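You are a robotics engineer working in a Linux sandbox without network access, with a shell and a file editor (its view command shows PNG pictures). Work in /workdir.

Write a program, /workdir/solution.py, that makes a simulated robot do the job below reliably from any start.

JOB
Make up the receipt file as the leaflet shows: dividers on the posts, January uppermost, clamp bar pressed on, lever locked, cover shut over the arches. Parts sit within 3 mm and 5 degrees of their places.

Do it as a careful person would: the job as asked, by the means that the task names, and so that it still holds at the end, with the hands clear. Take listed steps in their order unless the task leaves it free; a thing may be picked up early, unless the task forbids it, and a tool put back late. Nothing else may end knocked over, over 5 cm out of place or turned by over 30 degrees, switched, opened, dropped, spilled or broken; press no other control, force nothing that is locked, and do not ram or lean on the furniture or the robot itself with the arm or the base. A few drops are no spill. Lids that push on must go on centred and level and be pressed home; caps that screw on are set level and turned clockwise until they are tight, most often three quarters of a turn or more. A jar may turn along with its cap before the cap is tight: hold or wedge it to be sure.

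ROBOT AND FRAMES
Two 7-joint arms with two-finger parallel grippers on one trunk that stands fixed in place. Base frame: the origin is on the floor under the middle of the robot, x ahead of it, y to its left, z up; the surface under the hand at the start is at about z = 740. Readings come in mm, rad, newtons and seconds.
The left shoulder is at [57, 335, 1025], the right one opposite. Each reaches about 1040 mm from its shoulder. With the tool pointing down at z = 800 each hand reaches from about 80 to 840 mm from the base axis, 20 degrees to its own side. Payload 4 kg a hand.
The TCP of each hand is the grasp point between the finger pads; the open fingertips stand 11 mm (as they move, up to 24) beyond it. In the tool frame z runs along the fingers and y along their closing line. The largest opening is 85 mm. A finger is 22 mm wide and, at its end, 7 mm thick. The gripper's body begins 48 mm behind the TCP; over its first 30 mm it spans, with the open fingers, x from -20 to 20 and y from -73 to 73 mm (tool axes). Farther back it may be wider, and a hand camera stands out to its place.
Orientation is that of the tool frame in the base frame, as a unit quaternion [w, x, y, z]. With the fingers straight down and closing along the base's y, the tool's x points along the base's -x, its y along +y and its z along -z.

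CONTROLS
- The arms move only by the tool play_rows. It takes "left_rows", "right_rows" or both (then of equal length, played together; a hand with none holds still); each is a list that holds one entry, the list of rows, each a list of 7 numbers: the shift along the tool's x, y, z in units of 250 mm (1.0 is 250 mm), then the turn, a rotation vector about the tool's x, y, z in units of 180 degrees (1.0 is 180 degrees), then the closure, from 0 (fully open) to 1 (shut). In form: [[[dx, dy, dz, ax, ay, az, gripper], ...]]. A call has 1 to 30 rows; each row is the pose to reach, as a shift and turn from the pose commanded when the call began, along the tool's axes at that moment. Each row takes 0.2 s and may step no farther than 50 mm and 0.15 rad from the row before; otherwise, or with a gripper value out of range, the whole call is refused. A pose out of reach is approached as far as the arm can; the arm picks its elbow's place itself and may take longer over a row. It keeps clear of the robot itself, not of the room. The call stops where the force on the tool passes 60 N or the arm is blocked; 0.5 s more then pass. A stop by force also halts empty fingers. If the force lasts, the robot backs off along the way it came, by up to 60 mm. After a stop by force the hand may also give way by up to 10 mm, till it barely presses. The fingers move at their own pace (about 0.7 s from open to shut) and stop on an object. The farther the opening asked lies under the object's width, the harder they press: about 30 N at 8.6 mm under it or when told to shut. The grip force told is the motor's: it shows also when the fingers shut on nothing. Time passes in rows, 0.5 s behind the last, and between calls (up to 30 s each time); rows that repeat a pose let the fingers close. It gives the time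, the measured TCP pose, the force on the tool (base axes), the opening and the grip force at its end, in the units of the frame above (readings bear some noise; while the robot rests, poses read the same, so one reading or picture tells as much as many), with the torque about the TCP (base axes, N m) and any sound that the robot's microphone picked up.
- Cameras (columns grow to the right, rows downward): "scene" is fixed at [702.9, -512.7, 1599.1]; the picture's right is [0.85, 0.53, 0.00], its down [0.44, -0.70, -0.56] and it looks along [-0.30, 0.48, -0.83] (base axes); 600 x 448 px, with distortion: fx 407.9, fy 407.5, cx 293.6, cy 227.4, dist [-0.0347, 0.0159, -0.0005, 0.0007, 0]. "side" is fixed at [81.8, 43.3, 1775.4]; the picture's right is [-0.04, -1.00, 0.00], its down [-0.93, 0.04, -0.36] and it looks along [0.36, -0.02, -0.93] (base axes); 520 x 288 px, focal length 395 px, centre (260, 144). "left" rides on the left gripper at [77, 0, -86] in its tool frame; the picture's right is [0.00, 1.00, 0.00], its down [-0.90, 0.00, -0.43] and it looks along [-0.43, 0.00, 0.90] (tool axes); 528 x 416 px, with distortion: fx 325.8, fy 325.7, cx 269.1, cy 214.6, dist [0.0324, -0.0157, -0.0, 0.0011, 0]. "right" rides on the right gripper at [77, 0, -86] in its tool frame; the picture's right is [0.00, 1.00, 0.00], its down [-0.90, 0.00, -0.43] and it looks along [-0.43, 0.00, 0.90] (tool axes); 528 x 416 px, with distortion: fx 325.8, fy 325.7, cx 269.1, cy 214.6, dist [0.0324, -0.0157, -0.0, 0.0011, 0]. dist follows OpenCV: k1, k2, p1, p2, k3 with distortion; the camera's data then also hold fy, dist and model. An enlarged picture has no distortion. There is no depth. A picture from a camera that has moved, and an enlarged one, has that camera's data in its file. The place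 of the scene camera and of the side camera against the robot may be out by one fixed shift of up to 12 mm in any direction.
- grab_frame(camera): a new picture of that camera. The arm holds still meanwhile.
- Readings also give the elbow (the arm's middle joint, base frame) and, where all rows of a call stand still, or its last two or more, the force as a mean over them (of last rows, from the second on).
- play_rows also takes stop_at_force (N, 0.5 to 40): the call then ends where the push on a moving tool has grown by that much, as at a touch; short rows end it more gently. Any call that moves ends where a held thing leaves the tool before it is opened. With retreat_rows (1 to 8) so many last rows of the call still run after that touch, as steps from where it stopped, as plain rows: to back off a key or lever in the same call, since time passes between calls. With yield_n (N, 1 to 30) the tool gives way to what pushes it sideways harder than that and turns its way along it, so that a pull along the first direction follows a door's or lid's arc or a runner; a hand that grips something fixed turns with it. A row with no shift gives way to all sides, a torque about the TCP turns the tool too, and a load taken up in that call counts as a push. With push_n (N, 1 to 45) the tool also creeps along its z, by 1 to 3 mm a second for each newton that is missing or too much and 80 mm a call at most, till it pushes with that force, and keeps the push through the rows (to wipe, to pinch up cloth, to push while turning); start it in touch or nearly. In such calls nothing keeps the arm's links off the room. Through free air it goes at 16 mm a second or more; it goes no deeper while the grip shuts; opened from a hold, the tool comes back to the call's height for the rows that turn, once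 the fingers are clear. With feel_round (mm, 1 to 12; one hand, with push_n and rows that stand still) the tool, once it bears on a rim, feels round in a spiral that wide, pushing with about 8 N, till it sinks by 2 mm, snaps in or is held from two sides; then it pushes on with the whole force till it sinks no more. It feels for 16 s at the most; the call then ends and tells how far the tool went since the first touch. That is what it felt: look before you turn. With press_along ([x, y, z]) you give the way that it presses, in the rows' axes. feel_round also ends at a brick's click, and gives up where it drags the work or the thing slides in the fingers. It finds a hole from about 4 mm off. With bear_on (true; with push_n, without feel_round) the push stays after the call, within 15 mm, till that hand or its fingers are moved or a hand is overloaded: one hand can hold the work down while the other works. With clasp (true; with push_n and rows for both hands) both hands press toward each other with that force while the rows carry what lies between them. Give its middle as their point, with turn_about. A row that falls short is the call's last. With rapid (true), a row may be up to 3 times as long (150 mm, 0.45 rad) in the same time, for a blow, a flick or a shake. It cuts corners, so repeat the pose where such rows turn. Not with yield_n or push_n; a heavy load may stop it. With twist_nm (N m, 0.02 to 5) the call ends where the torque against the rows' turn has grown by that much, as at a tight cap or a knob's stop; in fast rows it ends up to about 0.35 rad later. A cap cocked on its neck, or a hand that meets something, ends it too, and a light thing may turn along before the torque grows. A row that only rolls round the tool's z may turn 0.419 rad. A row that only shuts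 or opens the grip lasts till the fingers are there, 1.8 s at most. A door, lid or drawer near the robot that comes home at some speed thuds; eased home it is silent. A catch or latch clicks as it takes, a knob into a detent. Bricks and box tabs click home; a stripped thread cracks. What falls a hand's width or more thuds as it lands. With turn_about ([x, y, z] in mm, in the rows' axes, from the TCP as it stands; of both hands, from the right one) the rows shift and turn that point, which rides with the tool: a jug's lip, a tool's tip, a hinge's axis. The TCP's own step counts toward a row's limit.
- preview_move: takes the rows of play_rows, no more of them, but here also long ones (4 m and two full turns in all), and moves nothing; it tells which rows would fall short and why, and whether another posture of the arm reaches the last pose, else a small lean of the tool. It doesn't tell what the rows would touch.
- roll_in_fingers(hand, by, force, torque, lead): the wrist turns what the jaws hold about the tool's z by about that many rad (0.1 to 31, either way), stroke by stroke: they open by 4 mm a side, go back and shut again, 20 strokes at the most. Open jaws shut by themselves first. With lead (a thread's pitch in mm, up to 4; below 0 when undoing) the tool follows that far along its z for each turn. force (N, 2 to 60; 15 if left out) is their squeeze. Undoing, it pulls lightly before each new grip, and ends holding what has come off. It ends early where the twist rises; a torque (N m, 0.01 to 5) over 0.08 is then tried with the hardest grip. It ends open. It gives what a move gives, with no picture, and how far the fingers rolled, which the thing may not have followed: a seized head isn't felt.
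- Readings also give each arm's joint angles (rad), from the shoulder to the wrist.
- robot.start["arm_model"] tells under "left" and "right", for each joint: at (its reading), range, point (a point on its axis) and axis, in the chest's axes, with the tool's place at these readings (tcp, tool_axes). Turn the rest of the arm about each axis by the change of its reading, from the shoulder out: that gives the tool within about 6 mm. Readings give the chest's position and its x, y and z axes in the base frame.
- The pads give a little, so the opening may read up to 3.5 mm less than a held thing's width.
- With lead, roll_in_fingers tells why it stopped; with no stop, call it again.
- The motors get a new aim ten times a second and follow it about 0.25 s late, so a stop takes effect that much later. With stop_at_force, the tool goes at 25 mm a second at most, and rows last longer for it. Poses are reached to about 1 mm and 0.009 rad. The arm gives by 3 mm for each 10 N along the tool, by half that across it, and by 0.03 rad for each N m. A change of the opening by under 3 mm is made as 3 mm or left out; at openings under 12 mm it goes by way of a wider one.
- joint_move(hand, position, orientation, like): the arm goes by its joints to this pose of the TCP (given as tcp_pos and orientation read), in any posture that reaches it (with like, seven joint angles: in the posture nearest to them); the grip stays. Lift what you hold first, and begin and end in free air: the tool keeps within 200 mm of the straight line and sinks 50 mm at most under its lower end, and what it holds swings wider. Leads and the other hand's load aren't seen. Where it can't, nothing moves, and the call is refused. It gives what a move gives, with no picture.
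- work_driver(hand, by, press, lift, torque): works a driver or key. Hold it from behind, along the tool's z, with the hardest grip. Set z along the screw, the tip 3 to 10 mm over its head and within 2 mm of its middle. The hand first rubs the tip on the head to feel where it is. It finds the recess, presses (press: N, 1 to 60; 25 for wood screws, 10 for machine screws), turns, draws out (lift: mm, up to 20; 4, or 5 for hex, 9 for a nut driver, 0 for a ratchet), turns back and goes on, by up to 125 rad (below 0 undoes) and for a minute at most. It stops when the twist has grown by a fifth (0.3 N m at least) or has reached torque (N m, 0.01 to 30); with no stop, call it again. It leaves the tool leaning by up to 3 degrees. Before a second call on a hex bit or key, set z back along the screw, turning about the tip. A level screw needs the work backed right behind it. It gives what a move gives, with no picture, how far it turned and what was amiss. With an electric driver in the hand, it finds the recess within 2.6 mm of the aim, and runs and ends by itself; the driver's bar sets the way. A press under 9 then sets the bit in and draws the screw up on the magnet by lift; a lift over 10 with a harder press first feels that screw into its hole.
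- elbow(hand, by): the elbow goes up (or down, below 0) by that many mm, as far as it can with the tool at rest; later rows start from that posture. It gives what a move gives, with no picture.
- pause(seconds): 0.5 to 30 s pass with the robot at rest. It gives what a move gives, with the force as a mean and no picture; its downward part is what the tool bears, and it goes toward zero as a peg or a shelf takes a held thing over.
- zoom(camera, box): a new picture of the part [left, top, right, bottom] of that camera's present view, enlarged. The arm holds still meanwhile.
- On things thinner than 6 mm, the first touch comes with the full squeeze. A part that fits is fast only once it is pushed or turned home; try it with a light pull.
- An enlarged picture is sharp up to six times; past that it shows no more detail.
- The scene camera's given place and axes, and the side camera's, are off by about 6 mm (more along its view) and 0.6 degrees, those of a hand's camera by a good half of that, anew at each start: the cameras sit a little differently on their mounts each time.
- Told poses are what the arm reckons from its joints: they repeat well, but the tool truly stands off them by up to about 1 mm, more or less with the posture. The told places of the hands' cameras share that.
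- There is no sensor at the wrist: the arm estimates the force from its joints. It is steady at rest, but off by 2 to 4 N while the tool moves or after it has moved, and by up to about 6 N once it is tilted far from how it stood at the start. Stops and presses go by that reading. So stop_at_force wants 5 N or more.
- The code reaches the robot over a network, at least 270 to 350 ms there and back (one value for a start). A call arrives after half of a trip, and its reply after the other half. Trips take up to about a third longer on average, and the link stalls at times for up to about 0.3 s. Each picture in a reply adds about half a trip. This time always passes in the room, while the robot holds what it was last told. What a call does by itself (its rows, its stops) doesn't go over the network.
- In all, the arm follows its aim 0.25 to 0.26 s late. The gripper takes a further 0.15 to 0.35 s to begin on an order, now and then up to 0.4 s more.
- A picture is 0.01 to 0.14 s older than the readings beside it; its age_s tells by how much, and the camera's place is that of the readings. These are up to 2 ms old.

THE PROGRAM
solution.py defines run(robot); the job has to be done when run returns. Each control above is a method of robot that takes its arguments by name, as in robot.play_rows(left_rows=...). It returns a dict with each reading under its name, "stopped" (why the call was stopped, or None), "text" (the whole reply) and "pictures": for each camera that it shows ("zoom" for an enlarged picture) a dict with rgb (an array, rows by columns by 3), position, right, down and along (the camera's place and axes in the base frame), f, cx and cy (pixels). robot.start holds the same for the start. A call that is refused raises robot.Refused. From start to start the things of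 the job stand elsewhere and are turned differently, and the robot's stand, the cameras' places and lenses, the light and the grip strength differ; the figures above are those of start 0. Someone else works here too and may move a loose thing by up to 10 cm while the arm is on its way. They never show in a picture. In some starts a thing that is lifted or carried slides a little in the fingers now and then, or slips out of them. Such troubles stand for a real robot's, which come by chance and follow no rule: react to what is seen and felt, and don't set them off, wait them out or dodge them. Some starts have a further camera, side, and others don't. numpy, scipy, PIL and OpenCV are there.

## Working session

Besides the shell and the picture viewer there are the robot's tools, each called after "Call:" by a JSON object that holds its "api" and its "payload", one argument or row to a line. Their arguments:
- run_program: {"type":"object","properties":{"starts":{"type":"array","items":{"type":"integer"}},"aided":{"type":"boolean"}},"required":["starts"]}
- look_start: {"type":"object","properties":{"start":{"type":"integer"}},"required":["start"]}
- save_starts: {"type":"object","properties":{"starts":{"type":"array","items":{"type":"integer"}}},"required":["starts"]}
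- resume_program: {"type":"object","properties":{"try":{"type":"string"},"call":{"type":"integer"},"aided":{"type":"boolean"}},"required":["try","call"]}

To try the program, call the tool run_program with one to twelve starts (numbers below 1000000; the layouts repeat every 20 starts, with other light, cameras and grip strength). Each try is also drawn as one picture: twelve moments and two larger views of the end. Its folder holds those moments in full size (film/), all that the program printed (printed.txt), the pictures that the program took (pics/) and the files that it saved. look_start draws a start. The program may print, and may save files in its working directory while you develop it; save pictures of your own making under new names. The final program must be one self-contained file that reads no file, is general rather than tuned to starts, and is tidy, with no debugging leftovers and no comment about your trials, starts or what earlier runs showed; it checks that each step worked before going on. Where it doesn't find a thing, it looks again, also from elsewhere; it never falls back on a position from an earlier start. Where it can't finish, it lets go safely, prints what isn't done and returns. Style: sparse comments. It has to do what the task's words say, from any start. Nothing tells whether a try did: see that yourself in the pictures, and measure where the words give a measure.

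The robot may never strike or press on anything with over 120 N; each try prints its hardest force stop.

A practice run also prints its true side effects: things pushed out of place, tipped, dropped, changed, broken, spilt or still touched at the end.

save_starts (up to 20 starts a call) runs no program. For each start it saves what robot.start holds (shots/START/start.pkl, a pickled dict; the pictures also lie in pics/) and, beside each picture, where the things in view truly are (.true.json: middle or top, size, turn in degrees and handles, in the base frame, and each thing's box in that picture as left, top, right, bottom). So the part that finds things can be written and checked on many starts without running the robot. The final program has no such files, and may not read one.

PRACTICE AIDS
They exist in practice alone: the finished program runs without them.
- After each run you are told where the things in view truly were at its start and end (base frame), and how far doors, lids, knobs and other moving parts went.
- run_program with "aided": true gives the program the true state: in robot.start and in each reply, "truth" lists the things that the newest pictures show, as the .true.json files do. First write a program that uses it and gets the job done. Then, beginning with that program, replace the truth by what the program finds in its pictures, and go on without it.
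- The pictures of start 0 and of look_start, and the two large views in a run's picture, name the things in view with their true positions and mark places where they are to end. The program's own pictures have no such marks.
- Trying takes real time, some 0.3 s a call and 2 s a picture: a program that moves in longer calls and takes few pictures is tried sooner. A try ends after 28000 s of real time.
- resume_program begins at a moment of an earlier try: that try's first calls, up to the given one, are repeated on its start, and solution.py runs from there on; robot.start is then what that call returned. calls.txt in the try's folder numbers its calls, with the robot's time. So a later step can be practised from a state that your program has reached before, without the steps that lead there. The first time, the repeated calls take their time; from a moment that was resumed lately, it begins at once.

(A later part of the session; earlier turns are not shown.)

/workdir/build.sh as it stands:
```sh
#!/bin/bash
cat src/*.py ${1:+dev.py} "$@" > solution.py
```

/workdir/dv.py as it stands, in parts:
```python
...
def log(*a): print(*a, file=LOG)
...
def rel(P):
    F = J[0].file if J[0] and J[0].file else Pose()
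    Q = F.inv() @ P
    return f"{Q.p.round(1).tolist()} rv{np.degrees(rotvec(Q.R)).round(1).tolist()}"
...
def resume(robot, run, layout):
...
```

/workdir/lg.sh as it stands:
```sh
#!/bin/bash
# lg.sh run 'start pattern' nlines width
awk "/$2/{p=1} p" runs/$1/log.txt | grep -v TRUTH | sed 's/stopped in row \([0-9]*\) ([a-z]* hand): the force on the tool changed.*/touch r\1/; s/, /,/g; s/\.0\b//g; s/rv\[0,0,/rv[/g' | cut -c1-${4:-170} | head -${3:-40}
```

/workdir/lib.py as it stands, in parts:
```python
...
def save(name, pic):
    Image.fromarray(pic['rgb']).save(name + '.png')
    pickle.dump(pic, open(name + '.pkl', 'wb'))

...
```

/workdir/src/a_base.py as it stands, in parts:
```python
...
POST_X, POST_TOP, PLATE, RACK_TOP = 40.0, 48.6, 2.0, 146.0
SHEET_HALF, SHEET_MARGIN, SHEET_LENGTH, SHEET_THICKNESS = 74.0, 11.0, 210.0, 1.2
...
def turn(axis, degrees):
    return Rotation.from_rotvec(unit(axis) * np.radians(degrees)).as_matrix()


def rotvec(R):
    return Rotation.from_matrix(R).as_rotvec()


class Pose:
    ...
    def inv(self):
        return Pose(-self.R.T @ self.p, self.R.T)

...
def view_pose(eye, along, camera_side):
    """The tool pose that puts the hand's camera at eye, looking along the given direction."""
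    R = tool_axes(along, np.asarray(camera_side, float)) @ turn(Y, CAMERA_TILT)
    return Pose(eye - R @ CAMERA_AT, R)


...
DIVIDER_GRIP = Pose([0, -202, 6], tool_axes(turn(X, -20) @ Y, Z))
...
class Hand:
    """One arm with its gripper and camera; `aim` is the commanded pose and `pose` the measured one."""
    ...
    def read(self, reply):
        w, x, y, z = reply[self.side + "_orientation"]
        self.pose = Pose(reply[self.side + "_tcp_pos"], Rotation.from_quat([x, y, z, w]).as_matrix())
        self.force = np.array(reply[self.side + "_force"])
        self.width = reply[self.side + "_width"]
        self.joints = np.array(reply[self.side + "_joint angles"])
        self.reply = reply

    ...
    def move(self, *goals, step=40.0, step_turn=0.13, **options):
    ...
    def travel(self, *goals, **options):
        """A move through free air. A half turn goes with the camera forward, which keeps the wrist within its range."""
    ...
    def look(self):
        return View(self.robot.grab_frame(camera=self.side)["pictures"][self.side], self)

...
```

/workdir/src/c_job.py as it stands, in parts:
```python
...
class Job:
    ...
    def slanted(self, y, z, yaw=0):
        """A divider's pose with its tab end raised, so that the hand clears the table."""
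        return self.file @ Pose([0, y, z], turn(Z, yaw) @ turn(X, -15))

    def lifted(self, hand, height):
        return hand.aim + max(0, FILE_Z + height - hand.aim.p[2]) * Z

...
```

Call:
{"api": "run_program", "payload": {
  "starts": [60,66,68,71,72,73,74,76]
}}

```text
start 60: the program ran to its end; ended at 411 s after 198 calls; force stops 0; side effects: none; picture: runs/033_start60/film.png
truly, at the start (base frame, mm): purple divider middle [535.0, 230.0, 822.0], turned -90.0 degrees; blue divider middle [601.0, 140.0, 822.0], turned -90.0 degrees; green divider middle [557.0, 200.0, 822.0], turned -90.0 degrees; pink divider middle [623.0, 110.0, 822.0], turned -90.0 degrees; orange divider middle [513.0, 260.0, 822.0], turned -90.0 degrees; yellow divider middle [579.0, 170.0, 822.0], turned -90.0 degrees; clamp bar middle [513.0, -116.0, 756.0], turned 168.0 degrees; receipt file lever middle [383.0, -6.0, 812.0], turned to 68.0 degrees (shut 0.0, open 68.0); receipt file arches middle [382.0, 23.0, 787.0], turned to 24.0 degrees (shut 0.0, open 25.0); receipt file middle [382.0, -107.0, 774.0], turned -90.0 degrees; receipt file spine middle [386.0, 70.0, 749.0], turned to 0.0 degrees (shut 90.0, open 0.0); filing board middle [465.0, 70.0, 758.0], turned -90.0 degrees; receipt file front board middle [382.0, 248.0, 749.0], turned to -0.0 degrees (shut 101.0, open 0.0); receipt file upper eyelet spring middle [384.0, 145.0, 750.0], slid to 0.0 (shut 0.0, open 2.0); receipt file lower eyelet spring middle [380.0, 145.0, 750.0], slid to -0.0 (shut 0.0, open 2.0); receipt file leaflet middle [787.0, -185.0, 873.0], turned -89.0 degrees
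truly, at the end (base frame, mm): purple divider middle [382.0, -121.0, 752.0], turned -90.0 degrees; blue divider middle [382.0, -121.0, 753.0], turned -90.0 degrees; green divider middle [382.0, -121.0, 754.0], turned -90.0 degrees; pink divider middle [382.0, -121.0, 755.0], turned -90.0 degrees; orange divider middle [382.0, -121.0, 756.0], turned -90.0 degrees; yellow divider middle [380.0, -122.0, 757.0], turned -91.0 degrees; clamp bar middle [382.0, -22.0, 768.0], turned 90.0 degrees; receipt file arches middle [382.0, 9.0, 785.0], turned to -0.0 degrees (shut 0.0, open 25.0); receipt file spine middle [386.0, 32.0, 784.0], turned to 92.9 degrees (shut 90.0, open 0.0); receipt file lever middle [352.0, -6.0, 766.0], turned to -0.0 degrees (shut 0.0, open 68.0); receipt file front board middle [383.0, -109.0, 787.0], turned to 100.2 degrees (shut 101.0, open 0.0); receipt file middle [383.0, -107.0, 774.0], turned -90.0 degrees; filing board middle [465.0, 70.0, 758.0], turned -90.0 degrees
truly, parts that move: receipt file lever turns from 0 (shut) to 68 (open) degrees: 68 at the start, -0 to 68 on the way, -0 at the end; receipt file arches turns from 0 (shut) to 25 (open) degrees: 24 at the start, -0 to 24 on the way, -0 at the end; receipt file spine turns from 90 (shut) to 0 (open) degrees: 0 at the start, 0 to 92.9 on the way, 92.9 at the end; receipt file front board turns from 101 (shut) to 0 (open) degrees: -0 at the start, -0 to 100.2 on the way, 100.2 at the end; receipt file upper eyelet spring slides from 0 (shut) to 2 (open) mm: 0 at the start, 0 to 0.1 on the way, -0 at the end; receipt file lower eyelet spring slides from 0 (shut) to 2 (open) mm: -0 at the start, -0 to -0 on the way, -0 at the end
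The file is made up and shut.

start 66: the program ran to its end; ended at 436 s after 214 calls; force stops 0; side effects: none; picture: runs/033_start66/film.png
truly, at the start (base frame, mm): purple divider middle [535.0, 30.0, 822.0], turned -90.0 degrees; blue divider middle [601.0, -60.0, 822.0], turned -90.0 degrees; green divider middle [557.0, 0.0, 822.0], turned -90.0 degrees; pink divider middle [623.0, -90.0, 822.0], turned -90.0 degrees; orange divider middle [513.0, 60.0, 822.0], turned -90.0 degrees; yellow divider middle [579.0, -30.0, 822.0], turned -90.0 degrees; clamp bar middle [527.0, -323.0, 756.0], turned -179.0 degrees; receipt file lever middle [383.0, -206.0, 812.0], turned to 68.0 degrees (shut 0.0, open 68.0); receipt file arches middle [382.0, -177.0, 787.0], turned to 24.0 degrees (shut 0.0, open 25.0); receipt file front board middle [382.0, 48.0, 749.0], turned to -0.0 degrees (shut 101.0, open 0.0); receipt file middle [382.0, -307.0, 774.0], turned -90.0 degrees; receipt file upper eyelet spring middle [384.0, -56.0, 750.0], slid to 0.0 (shut 0.0, open 2.0); receipt file lower eyelet spring middle [380.0, -56.0, 750.0], slid to -0.0 (shut 0.0, open 2.0); receipt file spine middle [386.0, -130.0, 749.0], turned to 0.0 degrees (shut 90.0, open 0.0); filing board middle [465.0, -130.0, 758.0], turned -90.0 degrees; receipt file leaflet middle [776.0, -408.0, 873.0], turned -93.0 degrees
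truly, at the end (base frame, mm): purple divider middle [383.0, -323.0, 752.0], turned -90.0 degrees; blue divider middle [382.0, -321.0, 753.0], turned -90.0 degrees; green divider middle [383.0, -321.0, 754.0], turned -90.0 degrees; pink divider middle [382.0, -321.0, 755.0], turned -90.0 degrees; orange divider middle [382.0, -321.0, 756.0], turned -90.0 degrees; yellow divider middle [381.0, -321.0, 757.0], turned -90.0 degrees; clamp bar middle [383.0, -222.0, 768.0], turned 90.0 degrees; receipt file arches middle [383.0, -191.0, 785.0], turned to -0.0 degrees (shut 0.0, open 25.0); receipt file spine middle [386.0, -166.0, 785.0], turned to 90.7 degrees (shut 90.0, open 0.0); receipt file lever middle [352.0, -206.0, 766.0], turned to -0.0 degrees (shut 0.0, open 68.0); receipt file front board middle [383.0, -306.0, 788.0], turned to 102.2 degrees (shut 101.0, open 0.0); receipt file middle [383.0, -307.0, 774.0], turned -90.0 degrees; filing board middle [465.0, -130.0, 758.0], turned -90.0 degrees
truly, parts that move: receipt file lever turns from 0 (shut) to 68 (open) degrees: 68 at the start, -0 to 68 on the way, -0 at the end; receipt file arches turns from 0 (shut) to 25 (open) degrees: 24 at the start, -0 to 24 on the way, -0 at the end; receipt file front board turns from 101 (shut) to 0 (open) degrees: -0 at the start, -0 to 102.2 on the way, 102.2 at the end; receipt file upper eyelet spring slides from 0 (shut) to 2 (open) mm: 0 at the start, 0 to 0 on the way, 0 at the end; receipt file lower eyelet spring slides from 0 (shut) to 2 (open) mm: -0 at the start, -0 to -0 on the way, -0 at the end; receipt file spine turns from 90 (shut) to 0 (open) degrees: 0 at the start, 0 to 90.7 on the way, 90.7 at the end
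The file is made up and shut.

start 68: the program ran to its end; ended at 415 s after 211 calls; force stops 0; side effects: none; picture: runs/033_start68/film.png
truly, at the start (base frame, mm): purple divider middle [485.0, 130.0, 822.0], turned -90.0 degrees; blue divider middle [551.0, 40.0, 822.0], turned -90.0 degrees; green divider middle [507.0, 100.0, 822.0], turned -90.0 degrees; pink divider middle [573.0, 10.0, 822.0], turned -90.0 degrees; orange divider middle [463.0, 160.0, 822.0], turned -90.0 degrees; yellow divider middle [529.0, 70.0, 822.0], turned -90.0 degrees; clamp bar middle [545.0, -176.0, 764.0], turned 163.0 degrees; receipt file lever middle [333.0, -106.0, 812.0], turned to 68.0 degrees (shut 0.0, open 68.0); receipt file leaflet middle [730.0, -281.0, 873.0], turned -88.0 degrees; receipt file middle [332.0, -207.0, 774.0], turned -90.0 degrees; receipt file arches middle [332.0, -77.0, 787.0], turned to 24.0 degrees (shut 0.0, open 25.0); receipt file front board middle [332.0, 148.0, 749.0], turned to -0.0 degrees (shut 101.0, open 0.0); filing board middle [415.0, -30.0, 758.0], turned -90.0 degrees; receipt file spine middle [336.0, -30.0, 749.0], turned to 0.0 degrees (shut 90.0, open 0.0)
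truly, at the end (base frame, mm): purple divider middle [332.0, -219.0, 752.0], turned -90.0 degrees; blue divider middle [332.0, -219.0, 753.0], turned -90.0 degrees; green divider middle [332.0, -219.0, 754.0], turned -90.0 degrees; pink divider middle [332.0, -219.0, 755.0], turned -90.0 degrees; orange divider middle [332.0, -219.0, 756.0], turned -90.0 degrees; yellow divider middle [331.0, -219.0, 757.0], turned -90.0 degrees; clamp bar middle [332.0, -120.0, 768.0], turned -89.0 degrees; receipt file arches middle [332.0, -89.0, 785.0], turned to -0.0 degrees (shut 0.0, open 25.0); receipt file spine middle [335.0, -66.0, 784.0], turned to 92.7 degrees (shut 90.0, open 0.0); receipt file lever middle [301.0, -105.0, 766.0], turned to -0.0 degrees (shut 0.0, open 68.0); receipt file front board middle [333.0, -206.0, 787.0], turned to 100.4 degrees (shut 101.0, open 0.0); receipt file middle [333.0, -206.0, 774.0], turned -90.0 degrees; filing board middle [415.0, -30.0, 758.0], turned -90.0 degrees
truly, parts that move: receipt file lever turns from 0 (shut) to 68 (open) degrees: 68 at the start, -0 to 68 on the way, -0 at the end; receipt file arches turns from 0 (shut) to 25 (open) degrees: 24 at the start, -0 to 24 on the way, -0 at the end; receipt file front board turns from 101 (shut) to 0 (open) degrees: -0 at the start, -0 to 100.4 on the way, 100.4 at the end; receipt file spine turns from 90 (shut) to 0 (open) degrees: 0 at the start, 0 to 92.7 on the way, 92.7 at the end; receipt file lower eyelet spring slides from 0 (shut) to 2 (open) mm: -0 at the start, -0 to -0 on the way, -0 at the end; receipt file upper eyelet spring slides from 0 (shut) to 2 (open) mm: 0 at the start, 0 to 0 on the way, 0 at the end
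The file is made up and shut.

start 71: the program ran to its end; ended at 423 s after 205 calls; force stops 0; side effects: none; picture: runs/033_start71/film.png
truly, at the start (base frame, mm): purple divider middle [535.0, 180.0, 822.0], turned -90.0 degrees; blue divider middle [601.0, 90.0, 822.0], turned -90.0 degrees; green divider middle [557.0, 150.0, 822.0], turned -90.0 degrees; pink divider middle [623.0, 60.0, 822.0], turned -90.0 degrees; orange divider middle [513.0, 210.0, 822.0], turned -90.0 degrees; yellow divider middle [579.0, 120.0, 822.0], turned -90.0 degrees; clamp bar middle [551.0, -198.0, 765.0], turned 168.0 degrees; receipt file lever middle [383.0, -56.0, 812.0], turned to 68.0 degrees (shut 0.0, open 68.0); receipt file arches middle [382.0, -27.0, 787.0], turned to 24.0 degrees (shut 0.0, open 25.0); receipt file middle [382.0, -157.0, 774.0], turned -90.0 degrees; receipt file front board middle [382.0, 198.0, 749.0], turned to -0.0 degrees (shut 101.0, open 0.0); filing board middle [465.0, 20.0, 758.0], turned -90.0 degrees; receipt file leaflet middle [778.0, -242.0, 873.0], turned -90.0 degrees; receipt file spine middle [386.0, 20.0, 749.0], turned to 0.0 degrees (shut 90.0, open 0.0)
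truly, at the end (base frame, mm): purple divider middle [383.0, -173.0, 752.0], turned -90.0 degrees; blue divider middle [382.0, -171.0, 753.0], turned -90.0 degrees; green divider middle [382.0, -171.0, 754.0], turned -90.0 degrees; pink divider middle [382.0, -171.0, 755.0], turned -90.0 degrees; orange divider middle [382.0, -171.0, 756.0], turned -90.0 degrees; yellow divider middle [382.0, -171.0, 757.0], turned -90.0 degrees; clamp bar middle [383.0, -72.0, 768.0], turned 91.0 degrees; receipt file arches middle [383.0, -41.0, 785.0], turned to -0.0 degrees (shut 0.0, open 25.0); receipt file spine middle [386.0, -18.0, 784.0], turned to 93.4 degrees (shut 90.0, open 0.0); receipt file lever middle [352.0, -56.0, 766.0], turned to -0.0 degrees (shut 0.0, open 68.0); receipt file front board middle [383.0, -159.0, 787.0], turned to 99.8 degrees (shut 101.0, open 0.0); receipt file middle [383.0, -157.0, 774.0], turned -90.0 degrees; filing board middle [465.0, 20.0, 758.0], turned -90.0 degrees
truly, parts that move: receipt file lever turns from 0 (shut) to 68 (open) degrees: 68 at the start, -0 to 68 on the way, -0 at the end; receipt file arches turns from 0 (shut) to 25 (open) degrees: 24 at the start, -0 to 24 on the way, -0 at the end; receipt file front board turns from 101 (shut) to 0 (open) degrees: -0 at the start, -0 to 99.8 on the way, 99.8 at the end; receipt file spine turns from 90 (shut) to 0 (open) degrees: 0 at the start, 0 to 93.4 on the way, 93.4 at the end; receipt file lower eyelet spring slides from 0 (shut) to 2 (open) mm: -0 at the start, -0 to -0 on the way, -0 at the end; receipt file upper eyelet spring slides from 0 (shut) to 2 (open) mm: 0 at the start, 0 to 0.1 on the way, 0.1 at the end
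The file is made up and shut.

start 72: the program ran to its end; ended at 420 s after 210 calls; force stops 0; side effects: none; picture: runs/033_start72/film.png
truly, at the start (base frame, mm): purple divider middle [535.0, 130.0, 822.0], turned -90.0 degrees; blue divider middle [601.0, 40.0, 822.0], turned -90.0 degrees; green divider middle [557.0, 100.0, 822.0], turned -90.0 degrees; pink divider middle [623.0, 10.0, 822.0], turned -90.0 degrees; orange divider middle [513.0, 160.0, 822.0], turned -90.0 degrees; yellow divider middle [579.0, 70.0, 822.0], turned -90.0 degrees; clamp bar middle [575.0, -243.0, 766.0], turned 128.0 degrees; receipt file front board middle [382.0, 148.0, 749.0], turned to -0.0 degrees (shut 101.0, open 0.0); receipt file upper eyelet spring middle [384.0, 45.0, 750.0], slid to 0.0 (shut 0.0, open 2.0); receipt file lower eyelet spring middle [380.0, 45.0, 750.0], slid to -0.0 (shut 0.0, open 2.0); receipt file lever middle [383.0, -106.0, 812.0], turned to 68.0 degrees (shut 0.0, open 68.0); filing board middle [465.0, -30.0, 758.0], turned -90.0 degrees; receipt file middle [382.0, -207.0, 774.0], turned -90.0 degrees; receipt file spine middle [386.0, -30.0, 749.0], turned to 0.0 degrees (shut 90.0, open 0.0); receipt file arches middle [382.0, -77.0, 787.0], turned to 24.0 degrees (shut 0.0, open 25.0); receipt file leaflet middle [781.0, -328.0, 873.0], turned -87.0 degrees
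truly, at the end (base frame, mm): purple divider middle [382.0, -220.0, 752.0], turned -90.0 degrees; blue divider middle [383.0, -222.0, 753.0], turned -90.0 degrees; green divider middle [382.0, -220.0, 754.0], turned -90.0 degrees; pink divider middle [382.0, -222.0, 755.0], turned -90.0 degrees; orange divider middle [381.0, -220.0, 756.0], turned -90.0 degrees; yellow divider middle [381.0, -220.0, 757.0], turned -90.0 degrees; clamp bar middle [382.0, -121.0, 768.0], turned 90.0 degrees; receipt file arches middle [382.0, -90.0, 785.0], turned to -0.0 degrees (shut 0.0, open 25.0); receipt file spine middle [386.0, -66.0, 785.0], turned to 91.1 degrees (shut 90.0, open 0.0); receipt file lever middle [352.0, -106.0, 766.0], turned to -0.0 degrees (shut 0.0, open 68.0); receipt file front board middle [383.0, -206.0, 788.0], turned to 101.9 degrees (shut 101.0, open 0.0); receipt file middle [383.0, -207.0, 774.0], turned -90.0 degrees; filing board middle [465.0, -30.0, 758.0], turned -90.0 degrees
truly, parts that move: receipt file front board turns from 101 (shut) to 0 (open) degrees: -0 at the start, -0 to 101.9 on the way, 101.9 at the end; receipt file upper eyelet spring slides from 0 (shut) to 2 (open) mm: 0 at the start, 0 to 0 on the way, 0 at the end; receipt file lower eyelet spring slides from 0 (shut) to 2 (open) mm: -0 at the start, -0 to -0 on the way, -0 at the end; receipt file lever turns from 0 (shut) to 68 (open) degrees: 68 at the start, -0 to 68 on the way, -0 at the end; receipt file spine turns from 90 (shut) to 0 (open) degrees: 0 at the start, 0 to 91.1 on the way, 91.1 at the end; receipt file arches turns from 0 (shut) to 25 (open) degrees: 24 at the start, -0 to 24 on the way, -0 at the end
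The file is made up and shut.

start 73: the program ran to its end; ended at 416 s after 205 calls; force stops 0; side effects: none; picture: runs/033_start73/film.png
truly, at the start (base frame, mm): purple divider middle [485.0, 230.0, 822.0], turned -90.0 degrees; blue divider middle [551.0, 140.0, 822.0], turned -90.0 degrees; green divider middle [507.0, 200.0, 822.0], turned -90.0 degrees; pink divider middle [573.0, 110.0, 822.0], turned -90.0 degrees; orange divider middle [463.0, 260.0, 822.0], turned -90.0 degrees; yellow divider middle [529.0, 170.0, 822.0], turned -90.0 degrees; clamp bar middle [545.0, -49.0, 756.0], turned 70.0 degrees; receipt file lever middle [333.0, -6.0, 812.0], turned to 68.0 degrees (shut 0.0, open 68.0); receipt file arches middle [332.0, 23.0, 787.0], turned to 24.0 degrees (shut 0.0, open 25.0); receipt file middle [332.0, -107.0, 774.0], turned -90.0 degrees; receipt file spine middle [336.0, 70.0, 749.0], turned to 0.0 degrees (shut 90.0, open 0.0); filing board middle [415.0, 70.0, 758.0], turned -90.0 degrees; receipt file front board middle [332.0, 248.0, 749.0], turned to -0.0 degrees (shut 101.0, open 0.0); receipt file upper eyelet spring middle [334.0, 144.0, 750.0], slid to 0.0 (shut 0.0, open 2.0); receipt file lower eyelet spring middle [330.0, 144.0, 750.0], slid to -0.0 (shut 0.0, open 2.0); receipt file leaflet middle [720.0, -158.0, 873.0], turned -90.0 degrees
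truly, at the end (base frame, mm): purple divider middle [333.0, -123.0, 752.0], turned -90.0 degrees; blue divider middle [331.0, -120.0, 753.0], turned -90.0 degrees; green divider middle [331.0, -120.0, 754.0], turned -90.0 degrees; pink divider middle [332.0, -121.0, 755.0], turned -90.0 degrees; orange divider middle [331.0, -121.0, 756.0], turned -91.0 degrees; yellow divider middle [330.0, -121.0, 757.0], turned -91.0 degrees; clamp bar middle [332.0, -21.0, 768.0], turned -90.0 degrees; receipt file arches middle [332.0, 10.0, 785.0], turned to -0.0 degrees (shut 0.0, open 25.0); receipt file spine middle [336.0, 34.0, 785.0], turned to 90.8 degrees (shut 90.0, open 0.0); receipt file lever middle [302.0, -6.0, 766.0], turned to -0.0 degrees (shut 0.0, open 68.0); receipt file front board middle [332.0, -106.0, 788.0], turned to 102.2 degrees (shut 101.0, open 0.0); receipt file middle [332.0, -107.0, 774.0], turned -90.0 degrees; filing board middle [415.0, 70.0, 758.0], turned -90.0 degrees
truly, parts that move: receipt file lever turns from 0 (shut) to 68 (open) degrees: 68 at the start, -0 to 68 on the way, -0 at the end; receipt file arches turns from 0 (shut) to 25 (open) degrees: 24 at the start, -0 to 24 on the way, -0 at the end; receipt file spine turns from 90 (shut) to 0 (open) degrees: 0 at the start, 0 to 90.8 on the way, 90.8 at the end; receipt file front board turns from 101 (shut) to 0 (open) degrees: -0 at the start, -0 to 102.2 on the way, 102.2 at the end; receipt file upper eyelet spring slides from 0 (shut) to 2 (open) mm: 0 at the start, 0 to 0 on the way, 0 at the end; receipt file lower eyelet spring slides from 0 (shut) to 2 (open) mm: -0 at the start, -0 to -0 on the way, -0 at the end
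The file is made up and shut.

start 74: the program ran to its end; ended at 450 s after 227 calls; force stops 0; side effects: none; picture: runs/033_start74/film.png
truly, at the start (base frame, mm): purple divider middle [485.0, 80.0, 822.0], turned -90.0 degrees; blue divider middle [551.0, -10.0, 822.0], turned -90.0 degrees; green divider middle [507.0, 50.0, 822.0], turned -90.0 degrees; pink divider middle [573.0, -40.0, 822.0], turned -90.0 degrees; orange divider middle [463.0, 110.0, 822.0], turned -90.0 degrees; yellow divider middle [529.0, 20.0, 822.0], turned -90.0 degrees; clamp bar middle [493.0, -239.0, 763.0], turned 148.0 degrees; receipt file lever middle [333.0, -156.0, 812.0], turned to 68.0 degrees (shut 0.0, open 68.0); receipt file front board middle [332.0, 98.0, 749.0], turned to -0.0 degrees (shut 101.0, open 0.0); receipt file middle [332.0, -257.0, 774.0], turned -90.0 degrees; receipt file arches middle [332.0, -127.0, 787.0], turned to 24.0 degrees (shut 0.0, open 25.0); receipt file leaflet middle [719.0, -323.0, 873.0], turned -90.0 degrees; filing board middle [415.0, -80.0, 758.0], turned -90.0 degrees; receipt file spine middle [336.0, -80.0, 749.0], turned to 0.0 degrees (shut 90.0, open 0.0)
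truly, at the end (base frame, mm): purple divider middle [331.0, -273.0, 752.0], turned -90.0 degrees; blue divider middle [331.0, -271.0, 753.0], turned -90.0 degrees; green divider middle [331.0, -271.0, 754.0], turned -90.0 degrees; pink divider middle [331.0, -271.0, 755.0], turned -90.0 degrees; orange divider middle [331.0, -271.0, 756.0], turned -90.0 degrees; yellow divider middle [330.0, -271.0, 757.0], turned -90.0 degrees; clamp bar middle [332.0, -172.0, 768.0], turned 90.0 degrees; receipt file arches middle [332.0, -141.0, 785.0], turned to -0.0 degrees (shut 0.0, open 25.0); receipt file spine middle [335.0, -118.0, 784.0], turned to 93.2 degrees (shut 90.0, open 0.0); receipt file lever middle [301.0, -156.0, 766.0], turned to -0.0 degrees (shut 0.0, open 68.0); receipt file front board middle [332.0, -259.0, 787.0], turned to 99.9 degrees (shut 101.0, open 0.0); receipt file middle [332.0, -257.0, 774.0], turned -90.0 degrees; filing board middle [415.0, -80.0, 758.0], turned -90.0 degrees
truly, parts that move: receipt file lever turns from 0 (shut) to 68 (open) degrees: 68 at the start, -0 to 68 on the way, -0 at the end; receipt file front board turns from 101 (shut) to 0 (open) degrees: -0 at the start, -0 to 99.9 on the way, 99.9 at the end; receipt file arches turns from 0 (shut) to 25 (open) degrees: 24 at the start, -0 to 24 on the way, -0 at the end; receipt file spine turns from 90 (shut) to 0 (open) degrees: 0 at the start, 0 to 93.2 on the way, 93.2 at the end; receipt file lower eyelet spring slides from 0 (shut) to 2 (open) mm: -0 at the start, -0 to -0 on the way, -0 at the end
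The file is made up and shut.

start 76: the program ran to its end; ended at 444 s after 215 calls; force stops 0; side effects: none; picture: runs/033_start76/film.png
truly, at the start (base frame, mm): purple divider middle [585.0, 180.0, 822.0], turned -90.0 degrees; blue divider middle [651.0, 90.0, 822.0], turned -90.0 degrees; green divider middle [607.0, 150.0, 822.0], turned -90.0 degrees; pink divider middle [673.0, 60.0, 822.0], turned -90.0 degrees; orange divider middle [563.0, 210.0, 822.0], turned -90.0 degrees; yellow divider middle [629.0, 120.0, 822.0], turned -90.0 degrees; clamp bar middle [626.0, -81.0, 763.0], turned 4.0 degrees; receipt file lever middle [433.0, -56.0, 812.0], turned to 68.0 degrees (shut 0.0, open 68.0); receipt file arches middle [432.0, -27.0, 787.0], turned to 24.0 degrees (shut 0.0, open 25.0); receipt file front board middle [432.0, 198.0, 749.0], turned to -0.0 degrees (shut 101.0, open 0.0); receipt file middle [432.0, -157.0, 774.0], turned -90.0 degrees; receipt file upper eyelet spring middle [434.0, 95.0, 750.0], slid to 0.0 (shut 0.0, open 2.0); receipt file lower eyelet spring middle [430.0, 95.0, 750.0], slid to -0.0 (shut 0.0, open 2.0); receipt file spine middle [436.0, 20.0, 749.0], turned to 0.0 degrees (shut 90.0, open 0.0); filing board middle [515.0, 20.0, 758.0], turned -90.0 degrees
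truly, at the end (base frame, mm): purple divider middle [433.0, -170.0, 752.0], turned -90.0 degrees; blue divider middle [433.0, -170.0, 753.0], turned -90.0 degrees; green divider middle [433.0, -170.0, 754.0], turned -90.0 degrees; pink divider middle [433.0, -170.0, 755.0], turned -90.0 degrees; orange divider middle [434.0, -170.0, 756.0], turned -90.0 degrees; yellow divider middle [431.0, -171.0, 757.0], turned -91.0 degrees; clamp bar middle [433.0, -72.0, 768.0], turned -90.0 degrees; receipt file arches middle [433.0, -40.0, 785.0], turned to -0.0 degrees (shut 0.0, open 25.0); receipt file spine middle [437.0, -18.0, 784.0], turned to 93.2 degrees (shut 90.0, open 0.0); receipt file lever middle [402.0, -56.0, 766.0], turned to -0.0 degrees (shut 0.0, open 68.0); receipt file front board middle [433.0, -159.0, 787.0], turned to 99.9 degrees (shut 101.0, open 0.0); receipt file middle [433.0, -157.0, 774.0], turned -90.0 degrees; filing board middle [515.0, 20.0, 758.0], turned -90.0 degrees
truly, parts that move: receipt file lever turns from 0 (shut) to 68 (open) degrees: 68 at the start, -0 to 68 on the way, -0 at the end; receipt file arches turns from 0 (shut) to 25 (open) degrees: 24 at the start, -0 to 24 on the way, -0 at the end; receipt file front board turns from 101 (shut) to 0 (open) degrees: -0 at the start, -0 to 99.9 on the way, 99.9 at the end; receipt file upper eyelet spring slides from 0 (shut) to 2 (open) mm: 0 at the start, 0 to 0 on the way, 0 at the end; receipt file lower eyelet spring slides from 0 (shut) to 2 (open) mm: -0 at the start, -0 to 0.1 on the way, 0.1 at the end; receipt file spine turns from 90 (shut) to 0 (open) degrees: 0 at the start, 0 to 93.2 on the way, 93.2 at the end
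The file is made up and shut.
```

```bash
cd /workdir; cat > st.py <<'E'
import re,glob,sys,numpy as np
for f in sorted(glob.glob(f'runs/{sys.argv[1]}*/log.txt')):
    L=open(f).read().split('\n'); out=[]; fd={}; moved=[]
    for i,l in enumerate(L):
        m=re.match(r'\s+(spot_sheet|fit_sheet) v \[\d+\] (\w+) (\[.*?\]) rv(\[.*?\]) ->',l)
        if m and not (m[1]=='fit_sheet' and 'spot_sheet' in L[i-1]):
            m2=re.search(r'-> (\[.*?\]) rv(\[.*?\])',L[i+(m[1]=='spot_sheet')])
            if not m2: out.append(m[1][:4]+'None'); continue
            d=np.array(eval(m2[1]))-eval(m[3]); a=eval(m2[2])[2]-eval(m[4])[2]
            if np.abs(d).max()>4.5 or abs(a)>1.5: out.append(f"{m[1][:4]}:{m[2][:2]}{d.round().astype(int).tolist()}{a:+.0f}".replace(' ',''))
        m=re.match(r'\s+find_divider v \[\d+\] (\w+) -> (\[.*?\]|None)',l)
        if m:
            if m[2]=='None': out.append('fdNone'); continue
            if m[1] in fd and np.abs(np.array(eval(m[2]))-fd[m[1]]).max()>5: out.append(f'moved:{m[1]}{(np.array(eval(m[2]))-fd[m[1]]).round()}')
            fd[m[1]]=np.array(eval(m[2]))
        if 'left the tool' in l or 'EXC' in l or 'passed its limit' in l: out.append(l[:90])
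    T='\n'.join(L)
    n=lambda p: len(re.findall(p,T))
    print(f[5:-8],'nudge',n(r'r square_divider')//5,'fitbar',n('fit_bar'),'plate',n('fit_plate'),'ffNone',n(r'follow_file.*None'),'lever',n('lock_lever:')//8,'raise',n('raise_front_board:')//6,'shutchk',n('cover_is_shut'),*out)
E
python3 st.py 03
```

```text
030_start41 nudge 0 fitbar 1 plate 3 ffNone 0 lever 0 raise 1 shutchk 1
030_start42 nudge 0 fitbar 1 plate 4 ffNone 0 lever 0 raise 1 shutchk 1
030_start43 nudge 0 fitbar 1 plate 5 ffNone 0 lever 0 raise 0 shutchk 0 EXC mount_bar Failed('its holes did not find the posts')
030_start45 nudge 0 fitbar 1 plate 3 ffNone 0 lever 0 raise 1 shutchk 1
030_start47 nudge 0 fitbar 1 plate 5 ffNone 0 lever 0 raise 0 shutchk 0 spot:pi[-8,-5,-1]+3 230.3 r draw_divider:762 [194.8, 102.9, 192.0] d [0.8, -0.8, -0.8] F [-2.5, -1.4, -0.5] w  EXC mount_bar Failed('its holes did not find the posts')
030_start48 nudge 0 fitbar 2 plate 0 ffNone 0 lever 0 raise 0 shutchk 0 spot:pu[-16,-4,-1]+5 spot:bl[-7,-4,0]+2 145.7 r draw_divider:762 [240.4, 40.6, 192.0] d [0.4, 0.2, 0.3] F [-3.0, -2.4, -0.9] w 0.0 spot:pi[-23,-10,1]+8 298.6 r stage_bar:899 [9.1, 0.7, 70.4] d [-12.6, 10.0, 54.3] F [1.1, 0.1, 1.7] w 45.2 STOP EXC mount_bar Failed('the right arm did not get through (stopped in row 5 (right hand): th
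030_start49 nudge 0 fitbar 1 plate 3 ffNone 0 lever 0 raise 1 shutchk 1
030_start50 nudge 0 fitbar 1 plate 3 ffNone 0 lever 0 raise 1 shutchk 1 moved:yellow[6. 0. 0.]
030_start55 nudge 0 fitbar 1 plate 3 ffNone 0 lever 0 raise 1 shutchk 1
030_start57 nudge 0 fitbar 1 plate 3 ffNone 0 lever 0 raise 1 shutchk 1 spot:pu[-9,-3,-2]+3 spot:gr[-10,-4,-1]+4 spot:ye[-9,-6,-1]+3
031_start41 nudge 0 fitbar 0 plate 0 ffNone 0 lever 0 raise 0 shutchk 0
032_start41 nudge 0 fitbar 0 plate 0 ffNone 0 lever 0 raise 0 shutchk 0
033_start60 nudge 0 fitbar 1 plate 3 ffNone 0 lever 0 raise 1 shutchk 1
033_start66 nudge 0 fitbar 1 plate 3 ffNone 0 lever 0 raise 1 shutchk 1
033_start68 nudge 0 fitbar 1 plate 3 ffNone 0 lever 0 raise 1 shutchk 1 spot:bl[-13,-5,-1]+5 fit_:bl[6,4,-1]-2 spot:pi[-6,1,-3]+2
033_start71 nudge 0 fitbar 1 plate 3 ffNone 0 lever 0 raise 1 shutchk 1
033_start72 nudge 0 fitbar 1 plate 3 ffNone 0 lever 0 raise 1 shutchk 1
033_start73 nudge 0 fitbar 1 plate 3 ffNone 0 lever 0 raise 1 shutchk 1
033_start74 nudge 0 fitbar 1 plate 3 ffNone 0 lever 0 raise 1 shutchk 1 111.9 r draw_divider:765 [173.2, 131.0, 192.0] d [0.1, -0.3, -0.1] F [-2.4, -2.6, 2.4] w 0 spot:gr[-26,-13,1]+9
033_start76 nudge 0 fitbar 1 plate 3 ffNone 0 lever 0 raise 1 shutchk 1 194.3 r draw_divider:765 [127.9, 191.5, 192.0] d [-0.2, -0.0, 0.2] F [-2.0, 0.4, -1.1] w 0
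```

```bash
cd /workdir; ./lg.sh 033_start74 "^10[79]\.. r draw" 16 230; echo; ./lg.sh 033_start76 "^19[0-4]\.. r draw" 14 200;  ./lg.sh 030_start47 "^230.3 r draw" 8 200
```

```text
190.7 r draw_divider:757 [127.9,191.5,152] d [-0.1,0.1,0] F [-1.7,-0.2,0.1] w 12   
192.8 r draw_divider:759 [127.9,191.5,152] d [0.1,-0.1,0.2] F [-1.1,0.1,0.3] w 1.3   
194.3 r draw_divider:765 [127.9,191.5,192] d [-0.2,-0,0.2] F [-2,0.4,-1.1] w 0 STOP stopped in row 4 (right hand): the held thing left the tool; the commanded pose is now the measured one 
195.8 r draw_divider:765 [127.7,191.4,192.2] d [0,-0.1,0] F [-2.1,1,-1] w 0   
197.6 r file_divider:733 [127.7,191.4,272.2] d [0,-0.4,0.3] F [-2.6,0.8,0.2] w 12   
200.5 r draw_divider:743 [185.7,156.4,264.7] d [-0,0.2,0.3] F [-1.2,0.9,-0.6] w 85.3   
   find_divider v [37] orange -> [129.3,389.5,146] rv[-0.2] 43.705597 
204.1 r draw_divider:750 [129.3,145.2,207.4] d [-0.2,-0.2,0] F [-2,-0.3,-0.6] w 12   
   find_divider v [39] orange -> [128.1,389.5,146] rv[0] 56.436356 
206.8 r draw_divider:755 [128.1,145.2,167.4] d [-0.4,-0.3,-0.3] F [-3.9,2.6,0.4] w 12   
209.7 r draw_divider:757 [128.1,187.5,152] d [-0.1,0.3,0.2] F [-2.3,0.2,0.7] w 12   
211.4 r draw_divider:759 [128.1,187.5,152] d [0.2,0.2,0.4] F [-1.5,0.4,0.5] w 1.3   
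213.1 r draw_divider:765 [128.1,187.5,192] d [-0.3,0.3,0.1] F [-2.2,1.5,-1.4] w 1.3   
219.2 r draw_divider:768 [80.4,-219.5,109.3] d [0.8,0.1,-0] F [-2,1.7,0] w 1.3   
230.3 r draw_divider:762 [194.8,102.9,192] d [0.8,-0.8,-0.8] F [-2.5,-1.4,-0.5] w 0 STOP stopped in row 4 (right hand): the held thing left the tool; the commanded pose is now the measured one 
231.7 r draw_divider:762 [195.6,102.2,191.2] d [0,0,0] F [-2.4,-1.5,-0.5] w 0   
233.4 r file_divider:730 [195.6,102.2,271.2] d [-0.1,0,0.1] F [-1.8,-1.2,-1.5] w 12   
236.2 r draw_divider:740 [186,155.9,264.7] d [0,0.5,-0] F [-2.6,0.6,-1.9] w 85.2   
   find_divider v [44] yellow -> [193.2,300.9,146] rv[-0] 40.68159 
239.7 r draw_divider:747 [193.1,56.7,207.4] d [-0,-0.1,-0.3] F [-1.3,0.2,-2.1] w 11.6   
   find_divider v [46] yellow -> [193.2,302.9,146] rv[-0] 53.60934 
242.4 r draw_divider:752 [193.1,58.7,167.4] d [-0.4,0.2,-0.2] F [-2.4,-1.3,-2.2] w 11.6   
```

```bash
cd /workdir; ./lg.sh 033_start60 "DONE file_divider blue" 12 150; grep -E " 1(0[0-9]|1[0-9]|2[0-9])\.[0-9] s" runs/033_start60/calls.txt | tr '\n' ';'
```

```text
DONE file_divider blue
   find_divider v [6] green -> [174.2,330.6,146] rv[-0] 30.747883 
102.1 r draw_divider:750 [174,86.3,207.4] d [-0.4,0.6,1.2] F [2.1,0.5,-1] w 11.9   
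   find_divider v [22] green -> [173.8,332.6,146] rv[-0] 49.199265 
104.7 r draw_divider:755 [173.6,88.3,167.4] d [-0.3,0.6,1.1] F [1.2,2.1,2.4] w 11.9   
106 r draw_divider:756 [173.6,88.3,167.4] d [-0.7,-0.7,0.5] F [2.9,2.2,0.9] w 11.9   
107.3 r draw_divider:756 [173.6,88.3,167.4] d [0.5,0.2,-0.6] F [2.2,1.8,-0.8] w 11.9   
108.5 r draw_divider:756 [173.6,88.3,167.4] d [0,0.5,0.3] F [2,-0.2,-1.1] w 11.9   
111.3 r draw_divider:757 [173.6,130.6,152] d [0.3,0.4,0.4] F [1.1,-0.3,0] w 11.9   
113.1 r draw_divider:759 [173.6,130.6,152] d [0.6,0.2,0.6] F [3,-0.3,0.3] w 1.4   
114.8 r draw_divider:765 [173.6,130.6,192] d [0.1,0.3,0.3] F [1.4,0.6,-0.6] w 1.4   
120.6 r draw_divider:768 [80.6,-219.6,108.9] d [0.1,0.1,-0.8] F [2.6,2.9,-0.7] w 1.4   
49 102.1 s play_rows;50 102.4 s grab_frame;51 102.9 s zoom;52 104.7 s play_rows;53 106.0 s play_rows;54 107.3 s play_rows;55 108.5 s play_rows;56 111.3 s play_rows;57 113.1 s play_rows;58 114.8 s play_rows;59 120.6 s play_rows;60 121.0 s grab_frame;61 121.6 s zoom;62 123.4 s play_rows;63 123.7 s zoom;64 127.2 s play_rows;65 129.0 s play_rows;
```

```bash
cd /workdir; cat > r3.py <<'E'

def run(robot):
    job = resume(robot, '033_start60', 0); hand = job.right
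    job.file = job.rack
    row = int(open('/workdir/tmp/row').read())
    grip = hand.aim + -40 * Z
    hold = Pose(grip.p, DIVIDER_GRIP.R).inv() @ Pose(job.rack @ [173.6, 332.6, 146], job.rack.R) @ Pose([-0.5, -SHEET_MARGIN, -SHEET_HALF], turn(Y, -90))
    clear = job.rack @ Pose([(job.rack.inv() @ grip.p)[0], -229, 207], DIVIDER_GRIP.R)
    stage = job.slanted(-35, POST_TOP + 12) @ hold.inv()
    got = []
    keep = Hand.play; Hand.play = lambda h, poses, **o: got.extend(poses)
    hand.move(grip + job.rack.R @ [0, -100, 60], clear, stage + 30 * Z, stage); Hand.play = keep
    rows = [[*map(float, s.p / 250), *map(float, rotvec(s.R) / np.pi), 1.0 if i < row - 2 else 0.9] for i, s in enumerate([hand.aim.inv() @ p for p in got[:row + 1]])]
    hand.read(robot.play_rows(right_rows=[rows])); hand.aim = hand.pose; print(len(got), rel(hand.pose))
    hand.opening = 12; hand.travel(hand.aim + 80 * Z)
    hand.opening = 85; hand.travel(job.lifted(hand, 220), job.file @ view_pose([110, -90, 440], -Z, Y))
    hand.look()
    r = robot.grab_frame(camera='scene'); Image.fromarray(r['pictures']['scene']['rgb']).save('scene.png')
E
./build.sh dv.py r3.py; echo 8 > tmp/row
```

```text
(no output)
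```

Call:
{"api": "resume_program", "payload": {
  "try": "033_start60",
  "call": 58
}}

```text
start 60: the program ran to its end; ended at 126 s after 6 calls; force stops 0; side effects: none; picture: runs/034_start60/film.png
truly, at the start (base frame, mm): purple divider middle [535.0, 230.0, 822.0], turned -90.0 degrees; blue divider middle [601.0, 140.0, 822.0], turned -90.0 degrees; green divider middle [557.0, 200.0, 822.0], turned -90.0 degrees; pink divider middle [623.0, 110.0, 822.0], turned -90.0 degrees; orange divider middle [513.0, 260.0, 822.0], turned -90.0 degrees; yellow divider middle [579.0, 170.0, 822.0], turned -90.0 degrees; clamp bar middle [513.0, -116.0, 756.0], turned 168.0 degrees; receipt file lever middle [383.0, -6.0, 812.0], turned to 68.0 degrees (shut 0.0, open 68.0); receipt file arches middle [382.0, 23.0, 787.0], turned to 24.0 degrees (shut 0.0, open 25.0); receipt file middle [382.0, -107.0, 774.0], turned -90.0 degrees; receipt file spine middle [386.0, 70.0, 749.0], turned to 0.0 degrees (shut 90.0, open 0.0); filing board middle [465.0, 70.0, 758.0], turned -90.0 degrees; receipt file front board middle [382.0, 248.0, 749.0], turned to -0.0 degrees (shut 101.0, open 0.0); receipt file upper eyelet spring middle [384.0, 145.0, 750.0], slid to 0.0 (shut 0.0, open 2.0); receipt file lower eyelet spring middle [380.0, 145.0, 750.0], slid to -0.0 (shut 0.0, open 2.0); receipt file leaflet middle [787.0, -185.0, 873.0], turned -89.0 degrees
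truly, at the end (base frame, mm): purple divider middle [381.0, -120.0, 752.0], turned -90.0 degrees; blue divider middle [382.0, -120.0, 753.0], turned -90.0 degrees; green divider middle [579.0, -59.0, 759.0], turned -60.0 degrees; pink divider middle [627.0, 110.0, 822.0], turned -90.0 degrees; orange divider middle [513.0, 260.0, 822.0], turned -90.0 degrees; yellow divider middle [579.0, 171.0, 822.0], turned -90.0 degrees; clamp bar middle [512.0, -116.0, 756.0], turned 168.0 degrees; receipt file lever middle [383.0, -6.0, 812.0], turned to 68.0 degrees (shut 0.0, open 68.0); receipt file arches middle [382.0, 23.0, 787.0], turned to 24.0 degrees (shut 0.0, open 25.0); receipt file spine middle [385.0, 70.0, 749.0], turned to 0.0 degrees (shut 90.0, open 0.0); receipt file middle [382.0, -107.0, 774.0], turned -90.0 degrees; filing board middle [465.0, 70.0, 758.0], turned -90.0 degrees; receipt file front board middle [382.0, 248.0, 749.0], turned to -0.0 degrees (shut 101.0, open 0.0); receipt file leaflet middle [787.0, -185.0, 873.0], turned -89.0 degrees
truly, parts that move: receipt file lever turns from 0 (shut) to 68 (open) degrees: 68 at the start, 68 to 68 on the way, 68 at the end; receipt file arches turns from 0 (shut) to 25 (open) degrees: 24 at the start, 24 to 24 on the way, 24 at the end; receipt file spine turns from 90 (shut) to 0 (open) degrees: 0 at the start, 0 to 0 on the way, 0 at the end; receipt file front board turns from 101 (shut) to 0 (open) degrees: -0 at the start, -0 to -0 on the way, -0 at the end; receipt file upper eyelet spring slides from 0 (shut) to 2 (open) mm: 0 at the start, 0 to 0 on the way, 0 at the end; receipt file lower eyelet spring slides from 0 (shut) to 2 (open) mm: -0 at the start, -0 to -0 on the way, -0 at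 the end
25 [173.3, -190.8, 206.8] rv[-83.7, -83.9, -58.7]
```

```bash
cd /workdir; echo 14 > tmp/row
```

```text
(no output)
```

Call:
{"api": "resume_program", "payload": {
  "try": "033_start60",
  "call": 58
}}

```text
start 60: the program ran to its end; ended at 126 s after 6 calls; force stops 0; side effects: none; picture: runs/035_start60/film.png
truly, at the start (base frame, mm): purple divider middle [535.0, 230.0, 822.0], turned -90.0 degrees; blue divider middle [601.0, 140.0, 822.0], turned -90.0 degrees; green divider middle [557.0, 200.0, 822.0], turned -90.0 degrees; pink divider middle [623.0, 110.0, 822.0], turned -90.0 degrees; orange divider middle [513.0, 260.0, 822.0], turned -90.0 degrees; yellow divider middle [579.0, 170.0, 822.0], turned -90.0 degrees; clamp bar middle [513.0, -116.0, 756.0], turned 168.0 degrees; receipt file lever middle [383.0, -6.0, 812.0], turned to 68.0 degrees (shut 0.0, open 68.0); receipt file arches middle [382.0, 23.0, 787.0], turned to 24.0 degrees (shut 0.0, open 25.0); receipt file middle [382.0, -107.0, 774.0], turned -90.0 degrees; receipt file spine middle [386.0, 70.0, 749.0], turned to 0.0 degrees (shut 90.0, open 0.0); filing board middle [465.0, 70.0, 758.0], turned -90.0 degrees; receipt file front board middle [382.0, 248.0, 749.0], turned to -0.0 degrees (shut 101.0, open 0.0); receipt file upper eyelet spring middle [384.0, 145.0, 750.0], slid to 0.0 (shut 0.0, open 2.0); receipt file lower eyelet spring middle [380.0, 145.0, 750.0], slid to -0.0 (shut 0.0, open 2.0); receipt file leaflet middle [787.0, -185.0, 873.0], turned -89.0 degrees
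truly, at the end (base frame, mm): purple divider middle [381.0, -120.0, 752.0], turned -90.0 degrees; blue divider middle [382.0, -120.0, 753.0], turned -90.0 degrees; green divider middle [546.0, -194.0, 757.0], turned -101.0 degrees; pink divider middle [623.0, 110.0, 822.0], turned -90.0 degrees; orange divider middle [513.0, 260.0, 822.0], turned -90.0 degrees; yellow divider middle [579.0, 170.0, 822.0], turned -90.0 degrees; clamp bar middle [513.0, -116.0, 756.0], turned 168.0 degrees; receipt file lever middle [383.0, -6.0, 812.0], turned to 68.0 degrees (shut 0.0, open 68.0); receipt file arches middle [382.0, 23.0, 787.0], turned to 24.0 degrees (shut 0.0, open 25.0); receipt file spine middle [385.0, 70.0, 749.0], turned to 0.0 degrees (shut 90.0, open 0.0); receipt file middle [382.0, -107.0, 774.0], turned -90.0 degrees; filing board middle [465.0, 70.0, 758.0], turned -90.0 degrees; receipt file front board middle [382.0, 248.0, 749.0], turned to -0.0 degrees (shut 101.0, open 0.0); receipt file leaflet middle [787.0, -185.0, 873.0], turned -89.0 degrees
truly, parts that move: receipt file lever turns from 0 (shut) to 68 (open) degrees: 68 at the start, 68 to 68 on the way, 68 at the end; receipt file arches turns from 0 (shut) to 25 (open) degrees: 24 at the start, 24 to 24 on the way, 24 at the end; receipt file spine turns from 90 (shut) to 0 (open) degrees: 0 at the start, 0 to 0 on the way, 0 at the end; receipt file front board turns from 101 (shut) to 0 (open) degrees: -0 at the start, -0 to -0 on the way, -0 at the end; receipt file upper eyelet spring slides from 0 (shut) to 2 (open) mm: 0 at the start, 0 to 0 on the way, 0 at the end; receipt file lower eyelet spring slides from 0 (shut) to 2 (open) mm: -0 at the start, -0 to -0 on the way, -0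 at the end
25 [136.5, -225.6, 179.8] rv[-97.8, -58.2, -28.7]
```

```bash
cd /workdir; echo 19 > tmp/row
```

```text
(no output)
```

Call:
{"api": "resume_program", "payload": {
  "try": "033_start60",
  "call": 58
}}

```text
start 60: the program ran to its end; ended at 128 s after 6 calls; force stops 0; side effects: none; picture: runs/036_start60/film.png
truly, at the start (base frame, mm): purple divider middle [535.0, 230.0, 822.0], turned -90.0 degrees; blue divider middle [601.0, 140.0, 822.0], turned -90.0 degrees; green divider middle [557.0, 200.0, 822.0], turned -90.0 degrees; pink divider middle [623.0, 110.0, 822.0], turned -90.0 degrees; orange divider middle [513.0, 260.0, 822.0], turned -90.0 degrees; yellow divider middle [579.0, 170.0, 822.0], turned -90.0 degrees; clamp bar middle [513.0, -116.0, 756.0], turned 168.0 degrees; receipt file lever middle [383.0, -6.0, 812.0], turned to 68.0 degrees (shut 0.0, open 68.0); receipt file arches middle [382.0, 23.0, 787.0], turned to 24.0 degrees (shut 0.0, open 25.0); receipt file middle [382.0, -107.0, 774.0], turned -90.0 degrees; receipt file spine middle [386.0, 70.0, 749.0], turned to 0.0 degrees (shut 90.0, open 0.0); filing board middle [465.0, 70.0, 758.0], turned -90.0 degrees; receipt file front board middle [382.0, 248.0, 749.0], turned to -0.0 degrees (shut 101.0, open 0.0); receipt file upper eyelet spring middle [384.0, 145.0, 750.0], slid to 0.0 (shut 0.0, open 2.0); receipt file lower eyelet spring middle [380.0, 145.0, 750.0], slid to -0.0 (shut 0.0, open 2.0); receipt file leaflet middle [787.0, -185.0, 873.0], turned -89.0 degrees
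truly, at the end (base frame, mm): purple divider middle [380.0, -120.0, 752.0], turned -90.0 degrees; blue divider middle [381.0, -120.0, 753.0], turned -90.0 degrees; green divider middle [443.0, -179.0, 759.0], turned -97.0 degrees; pink divider middle [623.0, 110.0, 822.0], turned -90.0 degrees; orange divider middle [513.0, 260.0, 822.0], turned -90.0 degrees; yellow divider middle [579.0, 170.0, 822.0], turned -90.0 degrees; clamp bar middle [513.0, -116.0, 756.0], turned 168.0 degrees; receipt file lever middle [383.0, -6.0, 812.0], turned to 68.0 degrees (shut 0.0, open 68.0); receipt file arches middle [382.0, 23.0, 787.0], turned to 24.0 degrees (shut 0.0, open 25.0); receipt file spine middle [385.0, 70.0, 749.0], turned to 0.0 degrees (shut 90.0, open 0.0); receipt file middle [382.0, -107.0, 774.0], turned -90.0 degrees; filing board middle [465.0, 70.0, 758.0], turned -90.0 degrees; receipt file front board middle [382.0, 248.0, 749.0], turned to -0.0 degrees (shut 101.0, open 0.0); receipt file leaflet middle [787.0, -185.0, 873.0], turned -89.0 degrees
truly, parts that move: receipt file lever turns from 0 (shut) to 68 (open) degrees: 68 at the start, 68 to 68 on the way, 68 at the end; receipt file arches turns from 0 (shut) to 25 (open) degrees: 24 at the start, 24 to 24 on the way, 24 at the end; receipt file spine turns from 90 (shut) to 0 (open) degrees: 0 at the start, 0 to 0 on the way, 0 at the end; receipt file front board turns from 101 (shut) to 0 (open) degrees: -0 at the start, -0 to -0 on the way, -0 at the end; receipt file upper eyelet spring slides from 0 (shut) to 2 (open) mm: 0 at the start, 0 to 0 on the way, 0 at the end; receipt file lower eyelet spring slides from 0 (shut) to 2 (open) mm: -0 at the start, -0 to -0 on the way, -0 at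 the end
25 [101.3, -221.4, 154.5] rv[-103.7, -31.1, 1.1]
```

```bash
cd /workdir; echo 4 > tmp/row
```

```text
(no output)
```

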